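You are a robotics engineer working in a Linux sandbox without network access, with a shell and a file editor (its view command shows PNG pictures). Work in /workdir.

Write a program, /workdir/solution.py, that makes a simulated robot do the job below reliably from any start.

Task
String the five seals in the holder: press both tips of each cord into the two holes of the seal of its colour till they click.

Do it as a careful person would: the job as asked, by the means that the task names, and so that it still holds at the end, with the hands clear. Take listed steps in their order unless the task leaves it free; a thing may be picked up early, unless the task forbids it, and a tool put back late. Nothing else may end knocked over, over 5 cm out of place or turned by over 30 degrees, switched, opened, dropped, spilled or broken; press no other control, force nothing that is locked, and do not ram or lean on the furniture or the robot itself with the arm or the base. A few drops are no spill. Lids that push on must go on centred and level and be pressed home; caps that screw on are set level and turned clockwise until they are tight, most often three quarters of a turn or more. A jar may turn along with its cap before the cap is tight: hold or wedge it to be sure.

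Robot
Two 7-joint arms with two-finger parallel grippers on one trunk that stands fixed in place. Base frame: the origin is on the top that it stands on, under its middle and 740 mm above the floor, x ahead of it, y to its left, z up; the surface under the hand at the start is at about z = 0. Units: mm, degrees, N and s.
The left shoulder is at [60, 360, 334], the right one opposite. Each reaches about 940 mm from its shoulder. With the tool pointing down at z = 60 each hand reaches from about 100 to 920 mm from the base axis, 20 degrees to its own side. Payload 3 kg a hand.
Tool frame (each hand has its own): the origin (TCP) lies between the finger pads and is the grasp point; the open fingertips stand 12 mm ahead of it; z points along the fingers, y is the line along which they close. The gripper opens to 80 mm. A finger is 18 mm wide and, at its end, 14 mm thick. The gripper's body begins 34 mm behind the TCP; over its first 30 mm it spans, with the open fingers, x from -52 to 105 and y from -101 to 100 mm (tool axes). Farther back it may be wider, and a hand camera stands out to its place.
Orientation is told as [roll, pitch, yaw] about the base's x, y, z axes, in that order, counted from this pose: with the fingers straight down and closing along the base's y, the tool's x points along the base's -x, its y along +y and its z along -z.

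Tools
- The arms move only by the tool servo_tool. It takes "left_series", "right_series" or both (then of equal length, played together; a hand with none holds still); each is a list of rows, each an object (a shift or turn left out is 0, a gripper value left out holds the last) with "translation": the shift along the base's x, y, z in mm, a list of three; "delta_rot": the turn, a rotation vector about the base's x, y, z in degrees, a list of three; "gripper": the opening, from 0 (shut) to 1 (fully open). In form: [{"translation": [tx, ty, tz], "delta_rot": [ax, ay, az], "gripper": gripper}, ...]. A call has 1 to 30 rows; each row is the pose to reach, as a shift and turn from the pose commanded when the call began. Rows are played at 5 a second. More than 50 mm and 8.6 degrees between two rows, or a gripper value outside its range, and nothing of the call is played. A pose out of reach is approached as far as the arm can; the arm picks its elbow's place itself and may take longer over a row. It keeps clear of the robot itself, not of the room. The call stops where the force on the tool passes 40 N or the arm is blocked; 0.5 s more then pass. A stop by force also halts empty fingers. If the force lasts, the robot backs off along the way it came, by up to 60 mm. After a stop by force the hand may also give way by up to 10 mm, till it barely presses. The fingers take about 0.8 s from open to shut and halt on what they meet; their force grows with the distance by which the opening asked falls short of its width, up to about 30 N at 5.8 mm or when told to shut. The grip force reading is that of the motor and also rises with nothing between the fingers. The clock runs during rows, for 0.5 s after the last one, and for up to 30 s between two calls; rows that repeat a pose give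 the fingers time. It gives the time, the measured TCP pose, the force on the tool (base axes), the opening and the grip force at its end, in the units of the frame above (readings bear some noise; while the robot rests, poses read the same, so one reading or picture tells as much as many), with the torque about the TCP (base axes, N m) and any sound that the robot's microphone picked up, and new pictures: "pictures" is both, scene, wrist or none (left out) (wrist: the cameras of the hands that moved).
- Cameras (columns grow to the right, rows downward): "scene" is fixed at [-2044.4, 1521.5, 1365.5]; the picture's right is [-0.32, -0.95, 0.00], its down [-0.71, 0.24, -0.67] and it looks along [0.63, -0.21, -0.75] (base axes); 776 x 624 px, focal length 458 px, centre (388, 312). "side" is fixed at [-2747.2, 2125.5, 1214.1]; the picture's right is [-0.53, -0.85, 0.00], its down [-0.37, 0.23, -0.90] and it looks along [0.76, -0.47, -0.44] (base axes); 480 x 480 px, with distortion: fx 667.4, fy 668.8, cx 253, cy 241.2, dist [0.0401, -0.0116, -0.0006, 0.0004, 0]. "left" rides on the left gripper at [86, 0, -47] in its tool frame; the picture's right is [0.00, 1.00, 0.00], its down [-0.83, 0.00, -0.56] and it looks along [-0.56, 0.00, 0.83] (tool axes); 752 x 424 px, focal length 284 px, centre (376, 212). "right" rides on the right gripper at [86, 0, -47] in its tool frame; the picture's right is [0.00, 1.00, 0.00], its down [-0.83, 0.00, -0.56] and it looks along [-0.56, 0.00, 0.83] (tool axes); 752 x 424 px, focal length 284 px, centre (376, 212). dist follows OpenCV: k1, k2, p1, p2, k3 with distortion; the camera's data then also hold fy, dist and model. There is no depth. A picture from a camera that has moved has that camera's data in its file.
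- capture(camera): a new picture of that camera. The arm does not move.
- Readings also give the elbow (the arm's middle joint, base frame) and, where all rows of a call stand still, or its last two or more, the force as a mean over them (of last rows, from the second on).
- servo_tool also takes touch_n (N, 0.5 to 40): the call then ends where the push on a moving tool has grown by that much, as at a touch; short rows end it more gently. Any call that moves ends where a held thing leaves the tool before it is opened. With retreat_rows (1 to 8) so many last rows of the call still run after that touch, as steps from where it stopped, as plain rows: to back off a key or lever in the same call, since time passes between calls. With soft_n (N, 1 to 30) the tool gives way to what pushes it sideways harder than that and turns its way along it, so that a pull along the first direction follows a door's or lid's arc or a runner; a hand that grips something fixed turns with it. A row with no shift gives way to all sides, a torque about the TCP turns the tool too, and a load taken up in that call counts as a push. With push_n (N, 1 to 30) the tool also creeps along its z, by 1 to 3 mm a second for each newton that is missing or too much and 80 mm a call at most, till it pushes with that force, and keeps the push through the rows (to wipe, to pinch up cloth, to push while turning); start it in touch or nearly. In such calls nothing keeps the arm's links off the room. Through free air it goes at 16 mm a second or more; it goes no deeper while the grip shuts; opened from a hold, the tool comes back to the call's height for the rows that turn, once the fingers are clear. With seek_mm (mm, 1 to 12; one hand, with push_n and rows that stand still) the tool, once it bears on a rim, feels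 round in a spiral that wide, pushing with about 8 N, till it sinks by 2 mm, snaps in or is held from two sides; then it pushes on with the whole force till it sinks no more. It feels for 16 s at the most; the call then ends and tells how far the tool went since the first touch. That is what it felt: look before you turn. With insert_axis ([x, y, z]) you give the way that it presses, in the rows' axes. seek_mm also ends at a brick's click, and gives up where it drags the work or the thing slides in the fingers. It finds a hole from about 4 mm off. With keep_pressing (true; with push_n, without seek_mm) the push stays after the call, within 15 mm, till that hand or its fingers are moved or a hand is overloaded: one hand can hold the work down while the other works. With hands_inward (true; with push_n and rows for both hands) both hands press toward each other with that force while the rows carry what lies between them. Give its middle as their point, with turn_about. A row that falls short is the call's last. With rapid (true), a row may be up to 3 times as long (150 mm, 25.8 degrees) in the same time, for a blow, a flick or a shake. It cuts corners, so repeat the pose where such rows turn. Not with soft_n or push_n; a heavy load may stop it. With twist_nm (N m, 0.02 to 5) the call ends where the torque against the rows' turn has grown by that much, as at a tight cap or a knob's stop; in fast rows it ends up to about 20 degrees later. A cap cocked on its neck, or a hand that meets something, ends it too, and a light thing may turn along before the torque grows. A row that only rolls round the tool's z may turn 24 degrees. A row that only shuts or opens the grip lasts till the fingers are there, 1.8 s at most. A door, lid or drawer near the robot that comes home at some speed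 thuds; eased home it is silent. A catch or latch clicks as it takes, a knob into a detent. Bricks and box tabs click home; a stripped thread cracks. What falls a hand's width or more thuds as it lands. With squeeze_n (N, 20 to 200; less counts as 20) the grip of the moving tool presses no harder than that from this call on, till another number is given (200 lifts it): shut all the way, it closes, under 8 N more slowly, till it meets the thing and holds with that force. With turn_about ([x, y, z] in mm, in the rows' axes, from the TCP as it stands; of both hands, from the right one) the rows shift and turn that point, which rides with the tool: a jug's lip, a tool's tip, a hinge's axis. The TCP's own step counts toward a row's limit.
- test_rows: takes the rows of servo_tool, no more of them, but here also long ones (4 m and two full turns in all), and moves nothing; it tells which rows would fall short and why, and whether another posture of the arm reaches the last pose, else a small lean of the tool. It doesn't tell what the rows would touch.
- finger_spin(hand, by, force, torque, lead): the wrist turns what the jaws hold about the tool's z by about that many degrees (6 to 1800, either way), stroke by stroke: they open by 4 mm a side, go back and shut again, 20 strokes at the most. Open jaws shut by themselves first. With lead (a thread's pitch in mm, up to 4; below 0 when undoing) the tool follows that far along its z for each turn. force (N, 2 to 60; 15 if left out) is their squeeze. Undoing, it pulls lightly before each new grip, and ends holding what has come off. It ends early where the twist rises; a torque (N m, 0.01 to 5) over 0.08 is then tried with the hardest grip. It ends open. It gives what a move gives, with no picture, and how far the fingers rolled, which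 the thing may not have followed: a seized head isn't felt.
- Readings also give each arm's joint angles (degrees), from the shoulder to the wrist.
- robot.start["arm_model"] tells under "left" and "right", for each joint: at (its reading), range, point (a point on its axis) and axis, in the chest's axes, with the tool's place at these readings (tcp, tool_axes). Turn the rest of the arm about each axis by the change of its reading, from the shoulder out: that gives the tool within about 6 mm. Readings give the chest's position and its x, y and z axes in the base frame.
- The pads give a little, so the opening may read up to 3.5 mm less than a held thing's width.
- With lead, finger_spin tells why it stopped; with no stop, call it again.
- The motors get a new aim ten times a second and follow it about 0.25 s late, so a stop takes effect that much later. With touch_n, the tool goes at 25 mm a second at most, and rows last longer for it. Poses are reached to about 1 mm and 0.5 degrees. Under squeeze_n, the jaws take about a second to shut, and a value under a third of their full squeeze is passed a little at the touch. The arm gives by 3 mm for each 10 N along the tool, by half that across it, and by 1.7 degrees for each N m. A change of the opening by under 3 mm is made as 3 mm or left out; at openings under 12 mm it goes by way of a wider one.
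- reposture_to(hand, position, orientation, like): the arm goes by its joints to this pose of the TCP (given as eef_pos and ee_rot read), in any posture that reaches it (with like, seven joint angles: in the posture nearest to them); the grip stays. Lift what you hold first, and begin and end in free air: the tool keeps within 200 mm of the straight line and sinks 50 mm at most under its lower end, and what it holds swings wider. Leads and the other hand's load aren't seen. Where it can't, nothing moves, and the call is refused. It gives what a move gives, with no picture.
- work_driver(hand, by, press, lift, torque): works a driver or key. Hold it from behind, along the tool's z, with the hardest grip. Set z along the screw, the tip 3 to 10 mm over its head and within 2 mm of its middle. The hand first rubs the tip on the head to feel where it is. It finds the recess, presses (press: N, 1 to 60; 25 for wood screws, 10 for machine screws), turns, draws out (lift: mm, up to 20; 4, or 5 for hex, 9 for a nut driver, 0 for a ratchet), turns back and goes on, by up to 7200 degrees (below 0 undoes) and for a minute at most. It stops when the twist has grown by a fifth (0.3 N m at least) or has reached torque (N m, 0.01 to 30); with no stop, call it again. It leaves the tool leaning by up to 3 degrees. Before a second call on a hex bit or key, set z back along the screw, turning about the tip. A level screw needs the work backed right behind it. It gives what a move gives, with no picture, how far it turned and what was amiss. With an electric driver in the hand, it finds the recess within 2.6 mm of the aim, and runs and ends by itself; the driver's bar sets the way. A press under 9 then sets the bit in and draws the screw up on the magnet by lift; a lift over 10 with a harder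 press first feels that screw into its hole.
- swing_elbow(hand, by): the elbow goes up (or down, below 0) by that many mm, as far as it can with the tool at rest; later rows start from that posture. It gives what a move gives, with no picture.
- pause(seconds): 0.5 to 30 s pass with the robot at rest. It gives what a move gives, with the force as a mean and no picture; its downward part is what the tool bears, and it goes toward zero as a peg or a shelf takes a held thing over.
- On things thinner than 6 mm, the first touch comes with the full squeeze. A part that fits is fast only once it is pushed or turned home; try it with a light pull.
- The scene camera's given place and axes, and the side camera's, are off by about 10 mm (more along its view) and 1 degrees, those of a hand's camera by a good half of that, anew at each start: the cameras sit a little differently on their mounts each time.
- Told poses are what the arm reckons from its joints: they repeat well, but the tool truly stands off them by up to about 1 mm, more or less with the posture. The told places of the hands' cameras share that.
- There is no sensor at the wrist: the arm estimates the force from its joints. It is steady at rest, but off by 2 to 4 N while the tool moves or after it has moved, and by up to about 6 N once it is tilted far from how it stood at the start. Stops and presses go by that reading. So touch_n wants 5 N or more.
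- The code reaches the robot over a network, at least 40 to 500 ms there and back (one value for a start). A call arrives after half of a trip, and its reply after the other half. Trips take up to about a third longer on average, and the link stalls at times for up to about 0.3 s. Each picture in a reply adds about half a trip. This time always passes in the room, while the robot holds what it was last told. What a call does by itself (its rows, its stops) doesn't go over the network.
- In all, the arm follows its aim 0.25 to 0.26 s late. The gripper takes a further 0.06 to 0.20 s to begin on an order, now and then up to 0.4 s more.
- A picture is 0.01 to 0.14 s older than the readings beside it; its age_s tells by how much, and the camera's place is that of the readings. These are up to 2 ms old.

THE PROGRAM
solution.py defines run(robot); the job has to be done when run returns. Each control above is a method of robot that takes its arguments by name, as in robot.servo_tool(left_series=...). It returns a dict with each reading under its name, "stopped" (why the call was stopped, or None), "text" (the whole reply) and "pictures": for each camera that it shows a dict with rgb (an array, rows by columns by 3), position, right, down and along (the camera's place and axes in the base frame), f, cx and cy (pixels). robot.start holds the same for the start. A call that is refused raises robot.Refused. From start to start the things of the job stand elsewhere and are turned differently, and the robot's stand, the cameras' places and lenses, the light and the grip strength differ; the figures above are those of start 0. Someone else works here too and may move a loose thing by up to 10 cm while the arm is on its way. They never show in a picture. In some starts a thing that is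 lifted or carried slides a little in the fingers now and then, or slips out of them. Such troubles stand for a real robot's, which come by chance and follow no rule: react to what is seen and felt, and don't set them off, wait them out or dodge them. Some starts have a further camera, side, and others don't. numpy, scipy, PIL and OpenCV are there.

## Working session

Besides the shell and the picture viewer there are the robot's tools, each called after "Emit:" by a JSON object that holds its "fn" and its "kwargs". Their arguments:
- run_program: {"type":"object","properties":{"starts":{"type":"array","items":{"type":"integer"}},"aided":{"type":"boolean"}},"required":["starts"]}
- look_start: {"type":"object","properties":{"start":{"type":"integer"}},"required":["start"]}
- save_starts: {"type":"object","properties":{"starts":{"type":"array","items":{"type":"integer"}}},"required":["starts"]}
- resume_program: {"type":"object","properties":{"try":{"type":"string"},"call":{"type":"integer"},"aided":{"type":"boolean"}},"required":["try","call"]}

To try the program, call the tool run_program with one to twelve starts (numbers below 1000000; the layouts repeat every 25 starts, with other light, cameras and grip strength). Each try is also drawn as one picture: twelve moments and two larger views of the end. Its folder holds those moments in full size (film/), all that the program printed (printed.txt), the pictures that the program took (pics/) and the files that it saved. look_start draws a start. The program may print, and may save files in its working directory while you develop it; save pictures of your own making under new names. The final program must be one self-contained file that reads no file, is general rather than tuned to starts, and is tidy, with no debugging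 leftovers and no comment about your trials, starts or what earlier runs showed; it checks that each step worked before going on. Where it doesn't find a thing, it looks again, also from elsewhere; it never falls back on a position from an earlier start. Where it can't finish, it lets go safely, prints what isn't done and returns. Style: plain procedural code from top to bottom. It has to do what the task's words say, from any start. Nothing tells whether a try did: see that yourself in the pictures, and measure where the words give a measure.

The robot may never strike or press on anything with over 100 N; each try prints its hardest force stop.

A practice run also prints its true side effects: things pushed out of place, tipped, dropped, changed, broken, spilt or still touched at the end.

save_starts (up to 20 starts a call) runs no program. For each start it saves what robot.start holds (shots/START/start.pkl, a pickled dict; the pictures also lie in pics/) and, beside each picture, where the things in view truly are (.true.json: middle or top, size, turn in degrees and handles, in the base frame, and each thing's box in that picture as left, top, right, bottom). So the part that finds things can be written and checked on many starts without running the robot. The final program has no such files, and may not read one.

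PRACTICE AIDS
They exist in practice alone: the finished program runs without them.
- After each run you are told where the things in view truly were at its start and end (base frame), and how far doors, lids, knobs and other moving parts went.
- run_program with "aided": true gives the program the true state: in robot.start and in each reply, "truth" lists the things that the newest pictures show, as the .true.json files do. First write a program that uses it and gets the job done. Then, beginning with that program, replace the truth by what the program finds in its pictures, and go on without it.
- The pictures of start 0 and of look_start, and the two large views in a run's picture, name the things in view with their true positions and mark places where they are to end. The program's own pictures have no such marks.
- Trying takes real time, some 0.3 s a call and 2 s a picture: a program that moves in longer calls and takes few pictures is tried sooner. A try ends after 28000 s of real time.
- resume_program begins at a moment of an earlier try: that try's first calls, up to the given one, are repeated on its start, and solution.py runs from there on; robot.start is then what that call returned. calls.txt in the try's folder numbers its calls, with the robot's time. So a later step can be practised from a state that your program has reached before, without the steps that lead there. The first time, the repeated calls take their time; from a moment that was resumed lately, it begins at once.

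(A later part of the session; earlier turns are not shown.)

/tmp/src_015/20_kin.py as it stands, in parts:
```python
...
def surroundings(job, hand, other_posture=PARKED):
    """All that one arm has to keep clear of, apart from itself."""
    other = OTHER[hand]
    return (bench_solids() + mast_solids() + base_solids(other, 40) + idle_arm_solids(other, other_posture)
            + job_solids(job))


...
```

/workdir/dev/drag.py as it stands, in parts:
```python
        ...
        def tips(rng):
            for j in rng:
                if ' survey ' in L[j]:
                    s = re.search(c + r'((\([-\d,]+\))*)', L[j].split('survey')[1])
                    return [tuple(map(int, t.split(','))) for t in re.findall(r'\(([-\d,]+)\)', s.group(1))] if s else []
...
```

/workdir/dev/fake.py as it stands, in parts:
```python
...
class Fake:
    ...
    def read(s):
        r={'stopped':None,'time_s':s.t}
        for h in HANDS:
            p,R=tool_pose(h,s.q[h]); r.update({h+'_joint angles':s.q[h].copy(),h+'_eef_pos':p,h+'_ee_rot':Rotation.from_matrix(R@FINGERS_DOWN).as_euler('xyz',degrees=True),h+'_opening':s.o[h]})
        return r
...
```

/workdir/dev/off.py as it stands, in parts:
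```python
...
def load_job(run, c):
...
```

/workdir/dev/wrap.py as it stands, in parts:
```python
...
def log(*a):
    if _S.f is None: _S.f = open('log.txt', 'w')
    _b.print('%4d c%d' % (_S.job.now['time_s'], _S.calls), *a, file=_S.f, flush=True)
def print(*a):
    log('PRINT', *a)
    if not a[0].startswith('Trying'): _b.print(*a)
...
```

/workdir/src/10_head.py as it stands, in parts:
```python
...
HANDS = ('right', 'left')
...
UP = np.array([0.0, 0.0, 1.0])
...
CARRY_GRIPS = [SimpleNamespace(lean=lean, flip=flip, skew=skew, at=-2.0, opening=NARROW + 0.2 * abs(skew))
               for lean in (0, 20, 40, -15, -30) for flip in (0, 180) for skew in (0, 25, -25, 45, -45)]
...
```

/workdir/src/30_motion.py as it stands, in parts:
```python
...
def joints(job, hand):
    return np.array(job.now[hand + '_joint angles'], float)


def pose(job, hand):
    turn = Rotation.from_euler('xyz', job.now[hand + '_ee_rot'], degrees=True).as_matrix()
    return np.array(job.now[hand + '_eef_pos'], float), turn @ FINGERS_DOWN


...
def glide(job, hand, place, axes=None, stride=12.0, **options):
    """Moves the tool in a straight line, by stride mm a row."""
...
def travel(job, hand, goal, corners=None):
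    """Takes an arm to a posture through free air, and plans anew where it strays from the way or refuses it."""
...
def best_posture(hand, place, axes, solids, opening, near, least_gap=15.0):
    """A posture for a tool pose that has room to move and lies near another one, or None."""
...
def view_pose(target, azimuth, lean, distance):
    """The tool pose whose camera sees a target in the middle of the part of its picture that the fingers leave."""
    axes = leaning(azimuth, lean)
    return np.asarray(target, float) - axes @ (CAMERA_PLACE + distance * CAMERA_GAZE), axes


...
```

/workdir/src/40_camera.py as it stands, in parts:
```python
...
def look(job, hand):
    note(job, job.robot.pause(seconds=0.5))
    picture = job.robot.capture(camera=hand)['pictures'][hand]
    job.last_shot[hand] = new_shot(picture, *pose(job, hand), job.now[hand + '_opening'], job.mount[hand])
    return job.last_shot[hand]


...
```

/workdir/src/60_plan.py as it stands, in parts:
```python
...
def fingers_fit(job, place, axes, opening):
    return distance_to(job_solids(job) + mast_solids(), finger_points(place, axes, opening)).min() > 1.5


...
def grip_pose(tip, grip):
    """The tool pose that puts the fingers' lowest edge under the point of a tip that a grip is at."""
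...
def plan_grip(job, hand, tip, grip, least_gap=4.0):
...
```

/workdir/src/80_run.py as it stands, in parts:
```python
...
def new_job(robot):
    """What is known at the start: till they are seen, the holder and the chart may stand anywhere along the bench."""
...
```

```bash
cd /workdir && cat src/50_survey.py; cat dev/wrap.py dev/exp2.py dev/exp3.py dev/build.sh dev/lg.sh dev/pic.py dev/off.py dev/sum.py
```

```text
# ---------------------------------------------------------------- finding the things

def look_from(job, hand, target, azimuth, lean, distance):
    """A shot of a target from about the given side, or None where the arm cannot get there."""
    for less_lean, farther in ((0, 0), (8, 20), (16, 50)):
        place, axes = view_pose(target, azimuth, lean - less_lean, distance + farther)
        q = best_posture(hand, place, axes, surroundings(job, hand), job.now[hand + '_opening'], joints(job, hand))
        if q is not None:
            try:
                travel(job, hand, q)
                return look(job, hand)
            except Setback as setback:
                log('view failed', setback)  #D
                continue
    return None


def park(job, hand):
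    if np.linalg.norm(pose(job, hand)[0] - tool_pose(hand, PARKED)[0]) > 20:
        travel(job, hand, PARKED)


def take_turn(job, hand):
    """The arms work one at a time, as the room between them is small."""
    park(job, OTHER[hand])
    job.hand = hand


def place_holder(job):
    """Sets the holder's line and solids from the seals found so far."""
    middles = np.array(sorted((holes.mean(0) for holes in job.holes.values()), key=lambda middle: middle[1]))
    job.along = unit((middles[-1] - middles[0]) * [1, 1, 0])
    job.back = np.cross(job.along, UP)
    job.holder = (middles[0] + middles[-1]) / 2 * [1, 1, 0]
    job.frame = np.stack([job.back, job.along, UP], 1)
    unknown = max(2 * SEAL_PITCH - np.linalg.norm(middles[-1] - middles[0]) / 2, 0)
    length = HOLDER_HALF[1] + unknown
    pockets = [middles[0] + k * SEAL_PITCH * job.along for k in range(-4, 5)]
    job.things['holder'] = [box(job.holder + HOLDER_HALF[2] * UP, [HOLDER_HALF[0], length, HOLDER_HALF[2]], job.frame)]
    job.things['seals'] = [box(pocket - 12 * UP, [SEAL_HALF[0] + 1.5, SEAL_HALF[1] + 1.5, 12], job.frame)
                           for pocket in pockets if abs((pocket - job.holder) @ job.along) < length]


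def calibrate(job, hand):
    """Looks at the seals from several sides to learn where they are and how this hand's camera sits."""
    take_turn(job, hand)
    set_fingers(job, hand, NARROW)
    shots, sightings, target = [], [], np.append(MAP_MIDDLE, 0)
    for azimuth, lean, distance, beyond in CALIBRATION_VIEWS:
        shot = look_from(job, hand, target + [beyond, 0, 0], -SIDE[hand] * azimuth, lean, distance)
        seen = seals_in(shot, target, (50 if shots else 140, 380)) if shot else {}
        if len(seen) >= 2:
            shots.append(shot)
            sightings.append(seen)
            target = np.median([holes.mean(0) for holes in sightings[0].values()], 0) * [1, 0.5, 0.5]
        if len(shots) >= 4:
            holes, error = fit_mount(shots, sightings)
            log('mount', hand, job.mount[hand], np.sort(error)[[len(error) // 2, -1]], [len(s) for s in sightings])  #D
            if np.percentile(error, 80) < 1.5:
                job.holes.update(holes)
                place_holder(job)
                return shots
    raise Setback('the seals were not found')


def place_chart(job, shots):
    chart = find_chart(shots, job.holder[0] + HOLDER_HALF[0])
    log('chart', chart)  #D
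    if chart:
        job.things['chart'] = chart_solids(chart[0] - 6 * heading(chart[1]), chart[1], CHART_WIDTH / 2 + 8)
        job.board = job.things['chart'][:1]


def screens(job):
    """Boxes round the bright or coloured things that could be mistaken for cords."""
    feet = [box(shoulder(hand) * [1, 1, 0] + [-40, 0, 15], [112, 92, 15]) for hand in HANDS]
    standing = [box(job.holes[colour][k] + 10 * UP, [5, 5, 11]) for colour in job.holes for k in job.filled[colour]]
    return job.things['seals'] + job.board + feet + standing


def tips_in(job, shot, colours, grid):
    ink = ink_maps(shot, grid, screens(job))
    found = {colour: tips_on(ink, grid, colour) for colour in colours}
    for tip in sum(found.values(), []):
        tip.eye = camera_of(shot)[0]
    return found, ink


def check_seals(job, shot):
    """Adds the seals that were hidden so far, and takes back the tips whose holes are seen to be open."""
    for colour, holes in seals_in(shot, job.holder, (40, 380)).items():
        job.holes.setdefault(colour, holes)
    spots = holes_in(shot, job.holder, (40, 380))
    for colour, holes in job.holes.items():
        for k in list(job.filled[colour]):
            if any(np.linalg.norm(spot - holes[k]) < 3.5 for spot in spots):
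                print(f'Trying again: a {colour} tip is not in its hole.')
                job.filled[colour].remove(k)
                job.unheard.discard((colour, k))
                job.setbacks[colour] += 1


def survey(job, colours):
    """Maps the cords and their loose tips from above, and from more sides while a tip of some colours is missing."""
    job.tips = {colour: [] for colour in COLOURS}
    for number, (ahead, aside, azimuth, lean, distance) in enumerate(SURVEY_VIEWS):
        target = np.array([job.holder[0] + ahead, aside, 0])
        shot = look_from(job, job.hand, target, -SIDE[job.hand] * azimuth, lean, distance)
        if shot is None:
            continue
        if number == 0:
            check_seals(job, shot)
        found, ink = tips_in(job, shot, COLOURS, job.grid)
        if number == 0 or job.ink is None:
            job.ink = ink
        if number == 0: log('open', ' '.join(''.join('oX.-'[(k in job.filled[c]) + 2 * (not any(np.linalg.norm(p - job.holes[c][k]) < 4 for p in holes_in(shot, job.holes[c][k], (10, 10))))] for k in (0, 1)) for c in job.holes))  #D
        for colour, tips in job.tips.items():
            for tip in found[colour]:
                is_new = all(np.linalg.norm(tip.centre - known.centre) > 7 + 12 * number for known in tips)
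                if tip.score > 1.15 and is_new and len(tips) + len(job.filled[colour]) < 2:
                    tips.append(tip)
        if all(len(job.tips[colour]) + len(job.filled[colour]) == 2 for colour in colours):
            break
    log('survey', number, ' '.join(c[:2] + ''.join('(%d,%d,%d)' % (*t.centre[:2], azimuth_of(t.way)) for t in job.tips[c]) for c in colours))  #D


def can_rest_at(job, place):
    return -4 < place[2] < (70 if abs((place - job.holder) @ job.back) < 45 else 15)


def locate_stretch(job, shots, stretch):
    """Finds a stretch of cord again in two near shots; they agree on it only where it lies on the bench."""
    grid = level_grid(stretch.centre, (35, 35), 2 * CORD_RADIUS, 1)
    first, second = (ink_maps(shot, grid, screens(job)) for shot in shots)
    ink = {name: np.minimum(first[name], cv2.dilate(second[name], np.ones((3, 3)))) for name in first}
    found = min(stretches_on(ink, grid, stretch.colour), key=lambda near: np.linalg.norm(near.centre - stretch.centre), default=None)
    if not found:
        raise Setback(f'the {stretch.colour} cord does not lie where it was seen')
    found.way *= np.copysign(1, found.way @ stretch.way)
    return found


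def locate_tip(job, shots, tip):
    """Measures a tip in two near shots."""
    grid = level_grid(tip.centre, (70, 70), tip.centre[2], 1)
    first, second = (tips_in(job, shot, [tip.colour], grid)[0][tip.colour] for shot in shots)
    pairs = []
    for a in first:
        for b in second:
            centre, miss = crossing(a.eye, b.eye, a.centre, b.centre)
            astray = np.linalg.norm(np.cross(centre - tip.centre, unit(tip.centre - tip.eye)))
            if miss < 5 and astray < 20 and can_rest_at(job, centre) and a.way @ b.way > 0.3 and a.score + b.score > 2:
                pairs.append(SimpleNamespace(colour=tip.colour, centre=centre, way=unit(a.way + b.way)))
    if not pairs:
        raise Setback(f'the {tip.colour} tip is not where it was seen')
    found = fit_tip(shots, min(pairs, key=lambda pair: np.linalg.norm(pair.centre - tip.centre)))
    log('fit', found.centre, round(azimuth_of(found.way)), round(np.degrees(np.arcsin(found.way[2]))), truth(job, found))  #D
    if not can_rest_at(job, found.centre):
        raise Setback(f'the {tip.colour} tip does not show clearly')
    if abs(found.way[2] + 0.02) < 0.09:
        found.way = unit(found.way * [1, 1, 0])
    above_bench = lowest_of(found.centre, found.way)
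    if above_bench < 2.5:
        sight = found.centre - np.mean([camera_of(shot)[0] for shot in shots], 0)
        found.centre = found.centre - sight * above_bench / sight[2]
    return found


def check_held(job, shots):
    """Finds the pin of the held tip in some shots, and follows it where it has slid in the fingers."""
    held = job.held
    (along, aside), brass = slide_in(shots, held)
    held.centre = held.centre + along * held.way + [0, aside, 0]
    log('held', along, aside, 'brass %.2f' % brass, truth(job, SimpleNamespace(colour=held.colour, centre=shots[-1].place + shots[-1].axes @ held.centre)))  #D
    if brass < 0.6:
        raise Setback(f'the {held.colour} tip sits badly in the fingers')


def refresh_holes(job, shot, colour):
    """Follows a seal, which has play in its pocket, by those of its holes that a shot shows."""
    holes = job.holes[colour]
    shifts = [spot - holes[k] for spot in holes_in(shot, holes.mean(0), (14, 26)) for k in (0, 1)
              if k not in job.filled[colour] and np.linalg.norm(spot - holes[k]) < 5]
    log('holes', holes.mean(0), [s[:2] for s in shifts], truth(job, colour))  #D
    if shifts:
        job.holes[colour] = holes + np.mean(shifts[:2], 0) * [0.5, 0.5, 0]




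# ---- practice only
import pickle as _pk, time as _time, builtins as _b
np.set_printoptions(precision=1, suppress=True, linewidth=250, legacy='1.25')
_S = SimpleNamespace(job=None, n=0, truth=[], f=None, calls=0)
def log(*a):
    if _S.f is None: _S.f = open('log.txt', 'w')
    _b.print('%4d c%d' % (_S.job.now['time_s'], _S.calls), *a, file=_S.f, flush=True)
def print(*a):
    log('PRINT', *a)
    if not a[0].startswith('Trying'): _b.print(*a)
def truth(job, x):
    if isinstance(x, str):
        return [t['centre'] for t in _S.truth if t['name'] == x + ' seal']
    T = [t for t in _S.truth if t['name'] == x.colour + ' cord tip']
    if not T: return ''
    t = min(T, key=lambda t: np.linalg.norm(t['centre'] - x.centre))
    return 'T-me %s yaw %s tilt %s' % (t['centre'] - x.centre, t.get('yaw'), t.get('tilt'))
class _R:
    def __init__(s, r): s.r = r; s.start = r.start; s.Refused = r.Refused
    def __getattr__(s, name):
        def call(**k):
            try: out = getattr(s.r, name)(**k)
            except s.Refused as e:
                log('REFUSED', name, str(e)[:30], k.get('hand'), joints(_S.job, k.get('hand', 'left')).round().tolist(), np.round(k.get('like', [])).tolist()); raise
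            s_ = out.get('stopped'); _S.calls += 1
            if 'truth' in out: _S.truth = out['truth']
            if s_ and 'as much as was asked' not in s_: log('STOPPED', name, s_[:90])
            for key in out:
                if 'out of reach' in key: log('SHORT', str(out[key])[:150])
            if out.get('heard'): log('HEARD', out['heard'])
            if 'heard' not in out and any(w in out.get('text', '') for w in ('snap', 'pop', 'thud')): log('TEXTHEARD', out['text'][-200:])
            return out
        return call
_new_job, _look, _survey = new_job, look, survey
def new_job(robot):
    _S.job = _new_job(_R(robot)); return _S.job
def look(job, hand):
    shot = _look(job, hand)
    _pk.dump(dict({k: v for k, v in vars(shot).items() if k != 'rgb'}, truth=_S.truth, hand=hand, q=joints(job, hand), held=job.held), open('shot%03d.pkl' % _S.calls, 'wb'))
    return shot
def _save(job, name):
    d = {k: v for k, v in vars(job).items() if k not in ('robot', 'grid', 'ink', 'last_shot')}
    d['now'] = {k: v for k, v in job.now.items() if k not in ('pictures', 'text', 'arm_model')}
    _pk.dump(d, open(name + '%03d.pkl' % _S.calls, 'wb'))
def survey(job, colours):
    _save(job, 'job')
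    return _survey(job, colours)

_S.presses = 0
_bear, _play = bear_down, play
def bear_down(job, force, floor, step=1.5):
    if step == 1.5 and job.held and force > 22:
        _S.presses += 1
        return
    return _bear(job, force, floor, step)
def play(job, hand, rows, **o):
    if len(rows) == 3 and rows[2].get('translation') == [0, 0, 2] and not job.clicked: rows = rows[2:]
    return _play(job, hand, rows, **o)

_plan_step, _shut_on, _bear2, _all = plan_step, shut_on, bear_down, CARRY_GRIPS
_S.pulls = [(0, 3), (0, 10), (20, 10), (40, 3)]
def choose_step(job, colours, current, _c=choose_step):
    global CARRY_GRIPS
    CARRY_GRIPS = _all
    if not _S.pulls: return _c(job, colours, current)
    lean, _S.force = _S.pulls.pop(0)
    CARRY_GRIPS = [g for g in _all if g.lean == lean and g.skew == 0]
    steps = []
    for colour in colours:
        spots = list(islice(resting_spots(job, colour, pressing_hands(job, colour), None), 14))
        plan = plan_moving(job, handles_on_cord(job, colour), spots, HANDS)
        if plan: steps.append(SimpleNamespace(pick=plan, spots=spots, bare=True, whole=True, draped=False, trouble=plan.cost))
    return min(steps, key=lambda s: s.trouble)
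def shut_on(job, plan, bare):
    global bear_down
    if bare: bear_down = lambda job, force, floor, step: _bear2(job, force - 3 + _S.force, floor, step)
    try: _shut_on(job, plan, bare)
    finally: bear_down = _bear2
    if bare:
        look(job, job.hand); glide(job, job.hand, plan.place + 30 * UP); look(job, job.hand)
        log('pinched', plan.grip.lean, _S.force, job.now[job.hand + '_opening'], job.now[job.hand + '_grasp_force'], [t['centre'] for t in _S.truth if t['name'] == plan.tip.colour + ' cord'])
#!/bin/bash
cd /workdir
if [ "$1" = final ]; then cat src/*.py | grep -v '#D$' > solution.py; else cat src/*.py dev/wrap.py $@ > solution.py; fi
python3 -m py_compile solution.py && wc -l solution.py
#!/bin/bash
# lg.sh run from to [width]
awk -v a=$2 -v b=$3 '{c=substr($2,2)+0; if (c>=a && c<=b) print}' /workdir/runs/$1*/log.txt | grep -v -E ' open |HEARD snap' | cut -c1-${4:-170}
import sys, glob, re, os, cv2, numpy as np
# pic.py run cols scale crop call...
run, cols, scale, crop = sys.argv[1], int(sys.argv[2]), float(sys.argv[3]), sys.argv[4]
d = glob.glob('/workdir/runs/%s*' % run)[0]
num = lambda f: int(re.findall(r'\d+', os.path.basename(f))[0])
shots = sorted(map(num, glob.glob(d + '/shot*.pkl')))
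pics = sorted([f for f in glob.glob(d + '/pics/*.png') if num(f) > 0], key=num)
ims = []
for c in sys.argv[5:]:
    k = int(np.argmin([abs(s - int(c)) for s in shots]))
    im = cv2.imread(pics[k])
    if crop != '-':
        x0, y0, x1, y1 = map(int, crop.split(',')); im = im[y0:y1, x0:x1]
    im = cv2.resize(im, None, fx=scale, fy=scale, interpolation=cv2.INTER_CUBIC if scale > 1 else cv2.INTER_AREA)
    cv2.putText(im, 'c%d' % shots[k], (4, 16), 0, 0.5, (0, 255, 255), 1)
    ims.append(im)
while len(ims) % cols: ims.append(0 * ims[0])
cv2.imwrite('/tmp/v.png', np.vstack([np.hstack(ims[i:i + cols]) for i in range(0, len(ims), cols)]))
import sys, glob, pickle, re, os
sys.path.insert(0, '/workdir')
import numpy as np
src = ''.join(open(f).read() for f in sorted(glob.glob('/workdir/src/*.py')))
exec(compile(src, '/workdir/solution.py', 'exec'))
np.set_printoptions(precision=1, suppress=True, linewidth=200, legacy='1.25')
def log(*a): print(*a)
def truth(*a): return ''
num = lambda f: int(re.findall(r'\d+', os.path.basename(f))[0])
def rundir(run): return glob.glob('/workdir/runs/%s*' % run)[0]
def load_shot(run, c):
    d = rundir(run)
    shots = sorted(map(num, glob.glob(d + '/shot*.pkl')))
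    pics = sorted([f for f in glob.glob(d + '/pics/*.png') if num(f) > 0], key=num)
    k = int(np.argmin([abs(s - c) for s in shots]))
    s = pickle.load(open(d + '/shot%03d.pkl' % shots[k], 'rb'))
    rgb = cv2.imread(pics[k])[..., ::-1]
    shot = new_shot(dict(rgb=rgb, f=s['f'], cx=s['middle'][0] + .5, cy=s['middle'][1] + .5), s['place'], s['axes'], s['opening'], s['mount'])
    shot.truth, shot.hand, shot.raw, shot.q = s['truth'], s['hand'], rgb, s.get('q')
    return shot
def load_job(run, c):
    d = rundir(run)
    n = max(k for k in map(num, glob.glob(d + '/job*.pkl')) if k <= c)
    job = SimpleNamespace(**pickle.load(open(d + '/job%03d.pkl' % n, 'rb')))
    job.grid = level_grid(MAP_MIDDLE, MAP_HALF, BARREL_RADIUS, 1)
    m = min(k for k in map(num, glob.glob(d + '/shot*.pkl')) if k > n)
    shot = load_shot(run, m)
    job.barred = {h: [] for h in HANDS}; job.last_shot = dict.fromkeys(HANDS, shot); job.missed = [m for m in job.missed if len(m) == 2]
    found, job.ink = tips_in(job, shot, COLOURS, job.grid)
    job.tips = {c: [t for t in found[c] if t.score > 1.15][:2 - len(job.filled[c])] for c in COLOURS}
    return job
def worst(way, q):
    m = shortfalls(way, q, 0)
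    B = arm_balls(15); nb = len(B)
    for qq, r in zip(q, m):
        k = r.argmax()
        print(qq.round(), tool_pose(way.hand, qq)[0].round(), round(r[k], 1), B[k] if k < nb else 'joint %d' % (k - nb + 1) if k < nb + 7 else 'fence %d' % (k - nb - 7))
import sys, glob, re
for f in sorted(glob.glob('/workdir/runs/%s*/log.txt' % sys.argv[1])):
    L = open(f).read().split('\n'); out = []
    for l in L:
        m = re.match(r' *\d+ c(\d+) (.*)', l)
        if not m: continue
        c, t = m.groups()
        if t.startswith('PRINT Trying'): out.append(c + ':' + t[20:].replace('the ', '')[:26])
        elif t.startswith('STOPPED'): out.append(c + ':STOP ' + t[8:11] + ' ' + ' '.join(re.findall(r'\d+ N', t)[:1] or [t[20:70]]))
        elif re.match(r'NOWAY|SHORT|HEARD (pop|thud)|back |view failed|other views', t): out.append(c + ':' + t[:11])
        elif re.match(r'STEP \w+ pull', t): out.append(c + ':pull')
        elif t.startswith('PRINT') and 'All five' not in t: out.append(c + ':' + t[6:80])
    print(f.split('/')[-2][4:], 'steps', sum('STEP' in l for l in L), 'neck', sum('tailed' in l for l in L), '|', '; '.join(out))
```

```bash
cd /workdir && grep -h pinched runs/017*/log.txt | cut -c1-120; ls runs | tail -8; dev/lg.sh 017_start102 480 540 260
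```

```text
  86 c55 pinched 0 3 0.0 33.1 [[105.0, 127.0, 11.0]]
 137 c88 pinched 0 10 4.0 0.0 [[177.0, 57.0, 3.0]]
 188 c120 pinched 20 10 0.0 29.6 [[155.0, -80.0, 11.0]]
 245 c154 pinched 40 3 6.9 35.3 [[153.0, -133.0, 8.0]]
  86 c51 pinched 0 3 0.3 31.4 [[147.0, 31.0, 10.0]]
 152 c88 pinched 0 10 6.5 30.6 [[87.0, 106.0, 9.0]]
 210 c122 pinched 20 10 0.0 25.2 [[87.0, 83.0, 10.0]]
 270 c154 pinched 40 3 0.0 24.7 [[171.0, -136.0, 11.0]]
  84 c50 pinched 0 3 0.3 33.2 [[113.0, 103.0, 11.0]]
 146 c86 pinched 0 10 0.5 33.4 [[102.0, 27.0, 9.0]]
 208 c122 pinched 20 10 0.0 25.9 [[99.0, -82.0, 8.0]]
 266 c155 pinched 40 3 6.5 33.3 [[186.0, -90.0, 8.0]]
  77 c52 pinched 0 3 6.8 28.4 [[114.0, 55.0, 8.0]]
 144 c90 pinched 0 10 0.6 27.1 [[112.0, 44.0, 11.0]]
 241 c142 pinched 40 3 6.8 27.9 [[179.0, -91.0, 9.0]]
  89 c51 pinched 0 3 0.0 31.3 [[133.0, 24.0, 11.0]]
 159 c89 pinched 0 10 6.8 22.9 [[121.0, 186.0, 7.0]]
 227 c122 pinched 20 10 7.6 0.1 [[137.0, -19.0, 3.0]]
016_start112
016_start121
016_start123
017_start102
017_start108
017_start110
017_start121
017_start123
 695 c485 probe 0  4.2:1 3.1:4 2.8:6 1.8:8 1.4:11 0.9:12 0.6:16
 696 c486 pushed False d[0.1 0.6] f[ 3. -4.] 
 709 c498 tail 0 0 [0.  0.3 5.1]  10.5:-1 9.7:0 9.1:3 8.8:6 T-me [0.6 0.1 5.7] yaw 156.0 tilt 4 0.8
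 720 c510 tailed False d[0.  0.6] f[ 1. -3.]  9.0:4 8.9:8 8.8:11 8.7:13 8.4:17 8.1:19 7.6:21 7.4:24 7.4:26 7.2:31 T-me [0.6 0.1 3.7] yaw 156.0 tilt 7 0.7
 735 c518 survey 0 re(121,49,-170)
 735 c518 STEP red press right [121.1  49.3   4. ] (45, 0, 0) 0
 735 c518 views [-13.   73.9   0. ] [0. 0. 0.] [41.8 14.2] 25
 742 c524 fit [120.9  48.6   3.7] -169 -1 T-me [1.1 0.4 0.3] yaw 101.0 tilt 90
 752 c533 gripped -0.7 [-0.1 -0.6 -0.6] 6.6  3.7:2 2.7:2 1.5:3 1.1:4 1.1:7
 755 c536 held -0.75 -1.0 brass 0.96 T-me [0.2 1.  0.6] yaw 100.0 tilt 90
 755 c536 press 1 147 26
```

```bash
cd /workdir && grep -E "STEP|PRINT|lay |tail|survey" runs/017_start108*/log.txt | cut -c1-200
```

```text
  51 c32 survey 0 re(182,-64,20)(173,-26,20) go(99,153,0)(99,192,0) bl(140,-166,29)(121,-132,29) gr(154,113,-10)(149,75,-10) wh(215,22,10)(208,60,10)
  51 c32 STEP white pull right [193.   57.3   4. ] (0, 180, 0) 2.3
  87 c52 lay [ 132.3 -211.3    4. ] -155 1.9 True False
 116 c66 survey 0 wh(111,-222,-149)(150,-24,110)
 116 c66 STEP green pull right [148.7  73.    4. ] (0, 180, 0) 0.9
 154 c89 lay [131.9  19.3   4. ] -180 1.1 True False
 178 c102 survey 0 gr(135,19,0)(154,128,-40)
 178 c102 STEP green pull right [ 91.5 124.7   4. ] (20, 180, 0) 2.3
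 212 c123 lay [131.8  49.3   4. ] -180 1.5 True False
 236 c136 survey 0 gr(153,91,100)(167,151,100)
 236 c136 STEP white pull right [ 132. -213.    4.] (40, 0, 0) 2.3
 272 c155 lay [ 145.4 -241.3    4. ] -155 2.8 True False
 309 c177 survey 3 wh(147,-100,-80)
 309 c177 STEP white move right [ 147.2 -100.9    4. ] (0, 180, 0) 5.0
 328 c189 lay [ 132.3 -211.3    4. ] -155 4.1 True False
 350 c203 survey 0 wh(154,-48,50)(132,-212,-149)
 350 c203 STEP white move left [154.6 -48.9   4. ] (40, 0, 25) 8.6
 376 c217 lay [ 132.1 -111.3    4. ] 130 4.7 False False
 391 c228 survey 0 wh(129,-108,130)(130,-210,-149)
 391 c228 STEP white press left [ 130.5 -210.     4. ] (45, 0, 0) 0
 456 c279 tail 0 0 [-0.7 -0.9  4.4]  10.9:-1 8.9:-0 8.4:0 8.3:4 8.3:9 T-me [ 0.1 -1.4  3.4] yaw 19.0 tilt 3 0.0
 463 c286 tailed True d[ 0.4 -0.1] f[ 1. -1.]  8.3:5 8.3:9 7.7:12 7.2:13 4.8:11 T-me [ 1.1 -1.4  0.4] yaw 19.0 tilt 4 0.0
 478 c294 survey 0 wh(129,-108,130)
 478 c294 STEP white press left [ 129.4 -108.2    4. ] (45, 0, 0) 0
 541 c343 tail 0 -12 [0.  0.6 5.2]  10.9:-1 9.5:1 9.4:3 9.4:6 T-me [ 1.  -0.3  4.4] yaw -17.0 tilt 1 0.8
 550 c352 tailed True d[-0.4  0.1] f[1. 0.]  9.1:6 9.1:8 9.0:10 8.9:14 8.2:18 6.9:19 5.1:18 T-me [ 1.  -0.3  0.4] yaw -17.0 tilt 1 0.8
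 565 c360 survey 0 re(181,-63,20)(171,-26,20) go(99,193,0)(99,154,0) bl(139,-164,29)(124,-143,0) gr(153,91,100)(166,152,100)
 565 c360 STEP blue move left [ 124. -143.    4.] (0, 0, 0) 1.9
 588 c371 lay [118.7  69.6   4. ] -180 0.8 True False
 617 c387 survey 0 bl(115,70,180)(143,102,-100)
 617 c387 STEP blue move left [115.  70.   4.] (-15, 180, 0) 7.1
 639 c399 lay [118.8  -0.4   4. ] -180 0.7 True False
 662 c412 survey 0 bl(119,2,180)(170,-159,-100)
 662 c412 STEP blue move left [ 170.3 -159.1    4. ] (0, 180, 0) 1.6
 687 c426 lay [118.6  99.6   4. ] -180 2.4 False False
 713 c442 survey 0 bl(116,99,180)(118,3,180)
 713 c442 STEP blue press left [116.  99.   4.] (45, 0, 0) 0
 776 c490 tail 0 12 [-0.3 -0.3  4.3]  10.6:1 8.9:0 8.4:4 8.2:8 T-me [-0.4 -0.3  4.4] yaw -56.0 tilt 1 0.0
 783 c497 tailed True d[-0.3 -0.4] f[1. 0.]  8.2:8 8.1:10 6.8:14 5.2:14 3.8:13 T-me [-1.4 -0.3  0.4] yaw -56.0 tilt 0 0.0
 800 c505 survey 0 bl(119,13,180)
 800 c505 STEP blue press left [119.  13.   4.] (45, 0, 0) 0
 866 c555 tail 0 12 [-0.5  0.2  2.7]  10.7:0 9.0:-0 7.3:1 6.8:2 6.5:7 T-me [ 0.5 -1.3  2.4] yaw -59.0 tilt 3 0.0
 871 c560 tailed True d[ 0.  -0.1] f[-1. -0.]  6.6:5 6.1:9 4.4:9 T-me [ 0.5 -1.3  0.4] yaw -60.0 tilt 3 0.0
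 887 c568 survey 0 re(182,-62,20)(172,-30,20) go(99,193,0)(99,155,0) gr(153,91,100)(166,152,100)
 887 c568 STEP red move left [182.9 -62.3   4. ] (20, 0, 0) 2.1
 909 c579 lay [131.5 179.5   4. ] -180 0.4 True False
 937 c595 survey 0 re(132,180,180)(170,13,-109)
 937 c595 STEP red move left [171.   13.2   4. ] (0, 180, -25) 5.1
 958 c608 lay [131.6 139.5   4. ] -180 0.9 False False
 979 c620 survey 0 re(129,143,180)(131,180,180)
 979 c620 STEP red press left [129. 143.   4.] (45, 0, 0) 0
1030 c658 PRINT Trying again: the hand fell short of its aim.
1042 c665 survey 0 re(131,179,180)
1042 c665 STEP red press left [131. 179.   4.] (45, 0, 0) 0
1094 c703 PRINT Trying again: the hand fell short of its aim.
1106 c710 survey 0 go(98,154,0)(98,193,0) gr(152,91,100)(166,151,100)
1106 c710 STEP green move left [152.5  92.    4. ] (20, 0, 0) 2.1
1128 c722 lay [132.  -60.7   4. ] -180 0.4 True False
1150 c736 survey 0 gr(169,31,-90)(132,-60,180)
1150 c736 STEP green move left [169.  31.   4.] (0, 180, -45) 7.4
1171 c749 lay [ 119.1 -100.8    4. ] -180 0.9 False False
1188 c760 survey 0 gr(255,-5,-170)(313,15,119)
1188 c760 STEP gold move right [ 99. 154.   4.] (20, 180, 0) 5.6
1215 c774 lay [131.7 109.6   4. ] -180 0.2 False False
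1236 c787 survey 0 go(131,109,180)(99,192,0)
1236 c787 STEP gold move right [ 99. 192.   4.] (0, 0, -45) 7.3
1257 c800 lay [118.6 149.6   4. ] -180 0.8 False False
1276 c812 survey 0 go(114,146,180)(140,112,0)
1276 c812 STEP gold move right [140. 112.   4.] (20, 0, 0) 2.8
1296 c824 lay [118.8  59.6   4. ] -180 0.9 False False
1313 c835 survey 0 go(127,59,0)(118,145,180)
1313 c835 STEP gold move right [127.  59.   4.] (0, 0, 0) 2.0
1333 c847 lay [105.7  99.6   4. ] -180 0.9 False False
1353 c859 survey 0 go(115,144,180)(104,98,180)
1353 c859 STEP gold move right [115. 144.   4.] (0, 180, 0) 6.2
1378 c871 lay [131.9  29.6   4. ] 155 2.3 False False
1394 c882 survey 0 go(131,29,160)(104,99,180)
1394 c882 STEP gold press right [104.  99.   4.] (45, 0, 0) 0
1458 c931 tail 0 0 [-0.8  0.6  5.4]  11.1:0 9.7:-0 9.5:3 9.4:7 T-me [-0.7 -0.6  5.4] yaw 124.0 tilt 4 0.8
1468 c941 tailed True d[-0.1  0.3] f[0. 1.]  9.3:5 9.2:10 9.1:12 9.0:15 8.3:17 7.5:18 5.8:19 4.3:19 T-me [-0.7 -0.6  0.4] yaw 124.0 tilt 4 0.8
1479 c948 survey 0 go(144,39,-160)
1479 c948 STEP gold move right [144.3  39.3   4. ] (0, 180, 0) 1.2
1500 c960 lay [131.5 179.8   4. ] 155 1.7 True False
1517 c971 survey 0 go(130,179,150)
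1517 c971 STEP gold press right [130.4 179.5   4. ] (45, 0, 0) 0
1584 c1021 tail -20 0 [ 0.2 -0.6  5.1]  11.0:0 9.6:0 9.0:3 8.6:6 T-me [ 0.3 -0.9  4.4] yaw 153.0 tilt 1 0.3
1591 c1028 tailed True d[ 0.1 -0.3] f[-0. -0.]  9.0:6 8.9:8 8.6:12 7.2:12 5.5:11 T-me [ 0.3 -0.9  0.4] yaw 153.0 tilt 1 0.3
1607 c1036 survey 0 gr(257,-5,-170)(315,14,119)
1617 c1040 survey 0 gr(255,-5,-170)(314,14,119)
1627 c1044 survey 0 gr(256,-6,-170)(315,12,119)
1627 c1044 PRINT Giving up: no loose tip can be taken.
1634 c1045 PRINT Not strung: green (2 of 2 tips)
```

```bash
cd /workdir && dev/lg.sh 017_start108 640 665 230; dev/lg.sh 017_start108 736 760 200;  dev/lg.sh 017_start108 812 850 200; python3 dev/pic.py 017_start108 2 1 - 736 743 760 812
```

```text
1015 c645 held -0.5 0.0 brass 1.00 T-me [ 0.3 -0.1  0.1] yaw -101.0 tilt 1
1015 c645 holes [270.5 189.8  54.1] [array([0.8, 1. ]), array([1.1, 1.3])] [[271.0, 190.0, 31.0]]
1019 c648 above 0 0 [271.  200.8  54.1] T-me [ 0.   0.2 -0.6] yaw -101.0 tilt 1 [[271.0, 190.0, 31.0]]
1025 c654 probe -1  4.0:-1 3.1:1 1.8:3 1.1:6 -0.0:8
1026 c655 pushed False d[-0.2 -0.1] f[1. 1.] 
1028 c657 SHORT row 2 (row 2: the arm would meet the robot's body; short by 4.0 mm and 6.0 degrees)
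1029 c658 SHORT row 1 (row 1: the arm would meet the robot's body; short by 3.0 mm and 5.0 degrees)
1030 c658 PRINT Trying again: the hand fell short of its aim.
1042 c665 survey 0 re(131,179,180)
1042 c665 STEP red press left [131. 179.   4.] (45, 0, 0) 0
1042 c665 views [ -0. -75.   0.] [25. -0. 30.] [33.5 19. ] 26
1150 c736 survey 0 gr(169,31,-90)(132,-60,180)
1150 c736 STEP green move left [169.  31.   4.] (0, 180, -45) 7.4
1153 c737 views [ -0. -50.   0.] [0. 0. 0.] [80.1 26. ] 20
1162 c744 fit [167.9  30.8   2.2] -94 3 T-me [ 1.1 -0.8  1.8] yaw 175.0 tilt 90
1169 c748 gripped 1.7 [ 0.6 -1.5  1.6] 7.0 
1171 c749 lay [ 119.1 -100.8    4. ] -180 0.9 False False
1188 c760 survey 0 gr(255,-5,-170)(313,15,119)
1188 c760 STEP gold move right [ 99. 154.   4.] (20, 180, 0) 5.6
1276 c812 survey 0 go(114,146,180)(140,112,0)
1276 c812 STEP gold move right [140. 112.   4.] (20, 0, 0) 2.8
1276 c812 views [-35.4 -35.4  30. ] [0. 0. 0.] [69.6 18. ] 20
1287 c819 fit [138.6 112.3   5.2] -2 -11 T-me [-7.6  0.7 -1.2] yaw 89.0 tilt 90
1294 c823 gripped 1.3 [0.4 0.6 1.4] 6.5 
1296 c824 lay [118.8  59.6   4. ] -180 0.9 False False
1313 c835 survey 0 go(127,59,0)(118,145,180)
1313 c835 STEP gold move right [127.  59.   4.] (0, 0, 0) 2.0
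1313 c835 views [ 0. 50.  0.] [0. 0. 0.] [46.3 39.8] 21
1324 c842 fit [125.3  59.2   4.2] 1 -4 T-me [ 0.7 -0.2 -0.2] yaw -88.0 tilt 90
1331 c846 gripped 1.3 [-0.1 -0.1  1.4] 6.5 
1333 c847 lay [105.7  99.6   4. ] -180 0.9 False False
```

View /tmp/v.png

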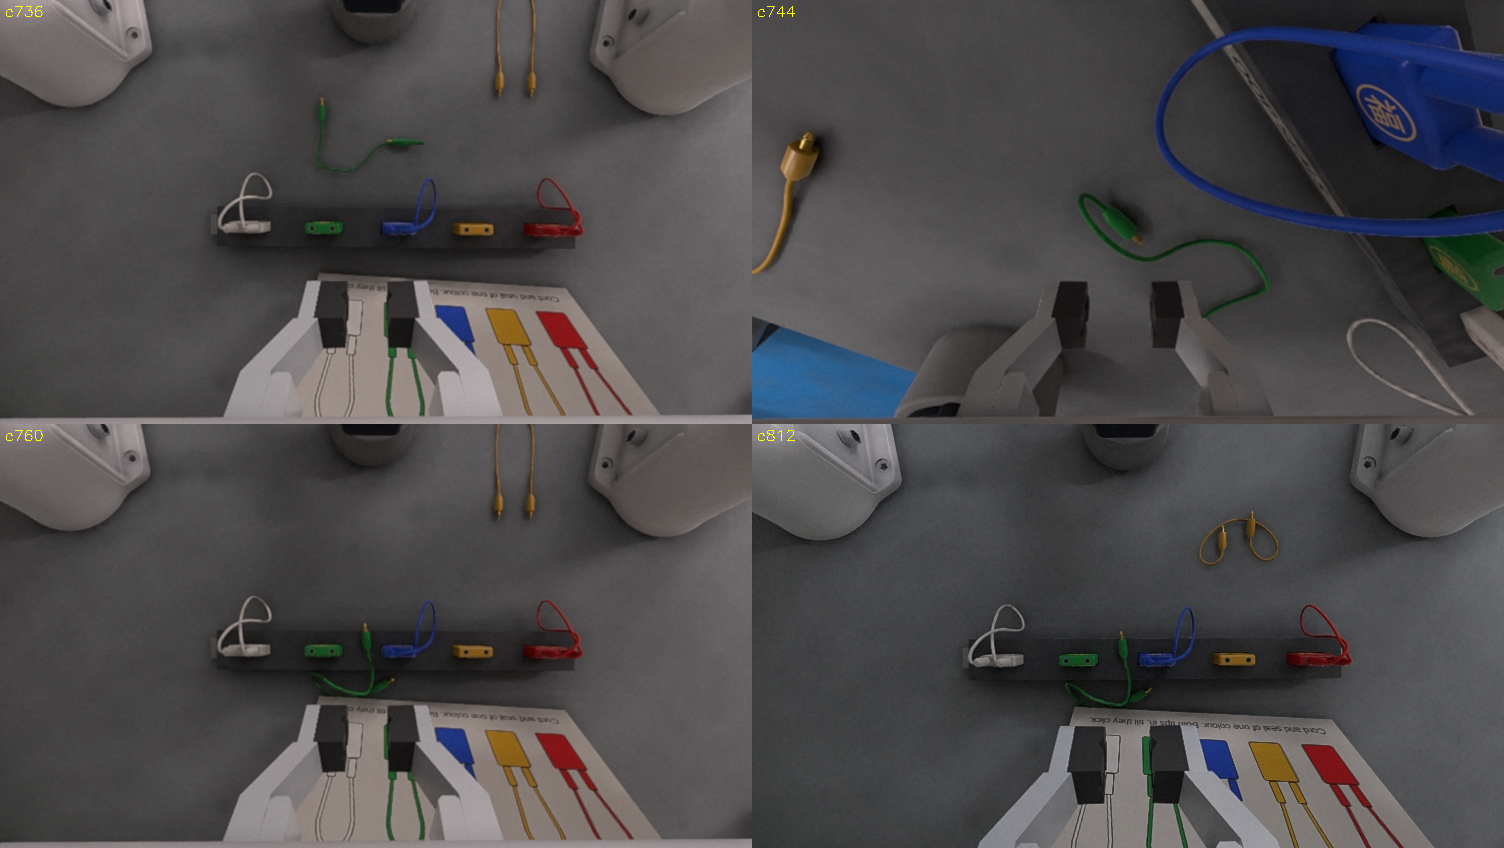

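```bash
cd /workdir && sed -n '745,762p' runs/017_start108/calls.txt | cut -c1-330; cat > /tmp/a.py <<'E'
exec(open('/workdir/dev/off.py').read())
job = load_job('017_start108', 1040)
print(job.things['chart'], job.tips['green'])
for tip in job.tips['green']:
    for z in (4, 34):
        t = SimpleNamespace(**vars(tip)); t.centre = tip.centre + (tip.eye - tip.centre) * (z - 4) / (tip.eye[2] - 4)
        out = []
        for g in CARRY_GRIPS:
            place, axes = grip_pose(t, g)
            if fingers_fit(job, place, axes, g.opening):
                out.append((g.lean, g.flip, g.skew, [bool(plan_grip(job, h, t, g)) for h in HANDS]))
        print(t.centre, len(out), [o for o in out if any(o[3])])
E
python3 /tmp/a.py
```

```text
745 1164.5 s servo_tool
746 1165.9 s servo_tool
747 1168.2 s servo_tool
748 1169.6 s servo_tool
749 1171.2 s servo_tool
750 1173.1 s reposture_to
751 1174.5 s reposture_to
752 1176.1 s servo_tool
753 1178.6 s servo_tool
754 1179.8 s servo_tool
755 1181.0 s servo_tool
756 1182.7 s servo_tool
757 1184.8 s reposture_to
758 1187.3 s reposture_to
759 1188.6 s pause
760 1188.9 s capture
761 1195.9 s reposture_to
762 1198.3 s reposture_to
[(array([392. ,  85.1,  84.8]), array([[ 0.9,  0. ,  0.5],
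       [-0. ,  1. , -0. ],
       [-0.5,  0. ,  0.9]]), array([ 10. , 158. , 104.5]), 0.0), (array([458.8,  83.9,  90. ]), array([[ 1.,  0.,  0.],
       [-0.,  1., -0.],
       [-0.,  0.,  1.]]), array([ 25., 158.,  90.]), 0.0)] [namespace(colour='green', centre=array([255.1,  -5.9,   4. ]), way=array([-1. , -0.2,  0. ]), score=1.7896829, eye=array([249.5,   1.7, 347.8])), namespace(colour='green', centre=array([314. ,  14.7,   4. ]), way=array([-0.5,  0.9,  0. ]), score=1.6462183, eye=array([249.5,   1.7, 347.8]))]
[255.1  -5.9   4. ] 0 []
[254.6  -5.2  34. ] 8 [(0, 0, 45, [True, True]), (0, 180, 45, [True, True]), (20, 180, 45, [True, True]), (-15, 0, 45, [True, True]), (-30, 0, 45, [True, True])]
[314.   14.7   4. ] 0 []
[308.4  13.6  34. ] 31 [(0, 0, 45, [True, True]), (-15, 0, 25, [True, True]), (-15, 0, 45, [True, True])]
```

```bash
cd /workdir && cat > dev/exp4.py <<'E'

def run(robot):
    job = new_job(robot); job.hand = 'left'
    look(job, 'left')
    p, a = pose(job, 'left')
    log('at', p, job.now['left_opening'], job.now['left_grasp_force'])
    for az, lean in product((90, 120, 60, 150), (85, 75, 60)):
        place, axes = view_pose(p * [1, 1, 1.2], az, lean, 260)
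        q = best_posture('right', place, axes, surroundings(job, 'right', joints(job, 'left')), 15, joints(job, 'right'))
        if q is not None:
            try:
                travel(job, 'right', q); break
            except Setback as e: log(e)
    look(job, 'right')
    for k in range(3):
        glide(job, 'left', pose(job, 'left')[0] + 50 * UP)
        look(job, 'left'); look(job, 'right')
E
dev/build.sh dev/exp4.py
```

```text
1672 solution.py
```

```bash
cd /workdir && ls runs/017_start108 | grep -v -E 'pkl$'; cat dev/sub.py
```

```text
calls.txt
film
film.png
log.txt
pics
printed.txt
solution.py
def sub(f, a, b):
    f = '/workdir/' + f
    s = open(f).read(); assert s.count(a) == 1, (f, a, s.count(a)); open(f, 'w').write(s.replace(a, b))
def redef(f, name, text):
    import re
    f = '/workdir/' + f
    s = open(f).read()
    m = re.search(r'^def %s\(.*?(?=^\n\n|\Z)' % name, s, re.S | re.M)
    assert m, name
    end = m.end() + (2 if not text else 0)
    open(f, 'w').write(s[:m.start()] + text.lstrip('\n') + s[end:])
```

Emit:
{"fn": "resume_program", "kwargs": {"try": "017_start108", "call": 755, "aided": true}}

```text
start 108: the program ran to its end; ended at 1201 s after 22 calls; force stops 0; side effects: none; picture: runs/018_start108/film.png
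truly, at the start (base frame, mm): seal chart middle [408.0, 84.0, 89.0], turned -93.0 degrees; green seal middle [271.0, -50.0, 31.0], turned -90.0 degrees; white seal middle [271.0, -130.0, 31.0], turned -90.0 degrees; red seal middle [271.0, 190.0, 31.0], turned -90.0 degrees; blue seal middle [271.0, 30.0, 31.0], turned -90.0 degrees; gold seal middle [271.0, 110.0, 31.0], turned -90.0 degrees; box of seals middle [516.0, 600.0, 50.0], turned -85.0 degrees
truly, at the end (base frame, mm): red cord middle [237.0, 205.0, 32.0]; red cord tip middle [205.0, 134.0, 4.0], turned -12.0 degrees; red cord tip middle [271.0, 180.0, 61.0], turned 160.0 degrees; gold cord middle [30.0, 174.0, 2.0]; gold cord tip middle [98.0, 193.0, 4.0], turned -90.0 degrees; gold cord tip middle [98.0, 154.0, 4.0], turned -90.0 degrees; blue cord middle [70.0, -185.0, 2.0]; blue cord tip middle [116.0, -136.0, 4.0], turned -59.0 degrees; blue cord tip middle [141.0, -165.0, 4.0], turned -59.0 degrees; green cord middle [89.0, 84.0, 2.0]; green cord tip middle [161.0, 143.0, 4.0], turned 99.0 degrees; green cord tip middle [143.0, 16.0, 4.0], turned -100.0 degrees; white cord middle [111.0, -158.0, 3.0]; white cord tip middle [144.0, -94.0, 4.0], turned -138.0 degrees; white cord tip middle [167.0, -175.0, 4.0], turned 108.0 degrees; white seal middle [271.0, -130.0, 31.0], turned -90.0 degrees
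```

```bash
cd /workdir && grep -E "STEP|HEARD|tailed|PRINT|open " runs/017_start102/log.txt | cut -c1-250 | sed -E 's/ ([0-9.-]+:-?[0-9]+ ){3,}/ .. /' | tail -n +14 | head -60
```

```text
 349 c220 STEP white press right [ 100.2 -223.     4. ] (45, 0, 0) 0
 409 c273 HEARD snap
 411 c275 tailed True d[0.1 0.5] f[ 3. -2.]  .. T-me [0.3 0.8 1.7] yaw 18.0 tilt 3 0.0
 426 c283 open oo oo oo oo -o
 426 c283 STEP white press right [ 176.6 -191.     4. ] (45, 0, 0) 0
 487 c339 HEARD snap
 489 c341 tailed True d[0.  0.2] f[ 3. -1.]  .. T-me [-0.6 -0.3  1.7] yaw 115.0 tilt 5 0.0
 504 c349 open oo oo oo oo --
 504 c349 STEP red move right [ 213.9 -131.1    4. ] (20, 0, 0) 3.8
 546 c374 open oo oo oo oo --
 546 c374 STEP red move right [104.  91.   4.] (0, 180, 0) 7.0
 584 c400 open oo oo oo oo --
 584 c400 STEP red move right [132. 147.   4.] (0, 0, 0) 6.5
 619 c425 open oo oo oo oo --
 619 c425 STEP red move right [165.1 184.9   4. ] (0, 0, 0) 1.6
 652 c447 open oo oo oo oo --
 652 c447 STEP red press right [106. 117.   4.] (45, 0, 0) 0
 720 c510 tailed False d[0.  0.6] f[ 1. -3.]  .. T-me [0.6 0.1 3.7] yaw 156.0 tilt 7 0.7
 721 c512 HEARD snap
 735 c518 open -. oo oo oo --
 735 c518 STEP red press right [121.1  49.3   4. ] (45, 0, 0) 0
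 796 c573 HEARD snap
 798 c575 tailed True d[-0.2 -0.1] f[1. 1.]  .. T-me [-0.6  1.   0.7] yaw 124.0 tilt 3 0.0
 813 c583 open -- oo oo oo --
 820 c589 STEP green move right [185.9 -15.7   4. ] (0, 180, 0) 1.4
 863 c616 open -- oo oo oo --
 863 c616 STEP green move right [156.    7.5   4. ] (20, 0, 0) 4.6
 905 c641 open -- oo oo oo --
 905 c641 STEP green press right [ 118.8 -196.     4. ] (45, 0, 0) 0
 966 c698 HEARD snap
 968 c700 tailed True d[0.5 0.2] f[2. 1.]  .. T-me [ 1.4 -0.1  0.7] yaw -27.0 tilt 1 0.0
 983 c708 open -- oo oo -o --
 983 c708 STEP green press right [ 116. -117.    4.] (45, 0, 0) 0
1044 c764 HEARD snap
1046 c766 tailed True d[-0.4 -0.2] f[ 2. -1.]  .. T-me [ 0.3 -0.5  0.7] yaw -73.0 tilt 3 0.0
1061 c774 open -- oo oo -- --
1061 c774 STEP gold move right [139.   95.8   4. ] (0, 180, 0) 1.7
1097 c797 open -- oo oo -- --
1097 c797 STEP gold move right [183.1 139.3   4. ] (20, 0, 0) 1.9
1130 c819 open -- oo oo -- --
1130 c819 STEP gold press right [106.2  31.    4. ] (45, 0, 0) 0
1190 c874 HEARD snap
1192 c876 tailed True d[0.1 0.2] f[2. 2.]  .. T-me [ 0.3 -1.3  1.7] yaw 23.0 tilt 5 0.0
1204 c883 open -- o- oo -- --
1204 c883 STEP gold move right [132.2  -8.9   4. ] (0, 180, 0) 0.9
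1238 c906 open -- o- oo -- --
1238 c906 STEP gold press right [129. -40.   4.] (45, 0, 0) 0
1298 c961 HEARD snap
1300 c963 tailed True d[-0.5 -0.7] f[ 0. -1.]  .. T-me [ 1.3 -0.2  0.7] yaw 68.0 tilt 3 0.0
1312 c970 open -- -- oo -- --
1312 c970 STEP blue move right [ 150.  -101.5    4. ] (20, 0, 0) 2.1
1345 c992 open -- -- oo -- --
1345 c992 STEP blue move right [ 151. -154.    4.] (0, 180, 0) 5.1
1387 c1018 open -- -- oo -- --
1387 c1018 STEP blue press right [ 115. -109.    4.] (45, 0, 0) 0
1446 c1071 HEARD snap
1448 c1073 tailed True d[ 0.5 -0.6] f[ 2. -2.]  .. T-me [1.  0.5 0.7] yaw -71.0 tilt 3 0.0
1463 c1081 open -- -- -o -- --
1463 c1081 STEP blue press right [127.5 -25.    4. ] (45, 0, 0) 0
1525 c1137 HEARD snap
```

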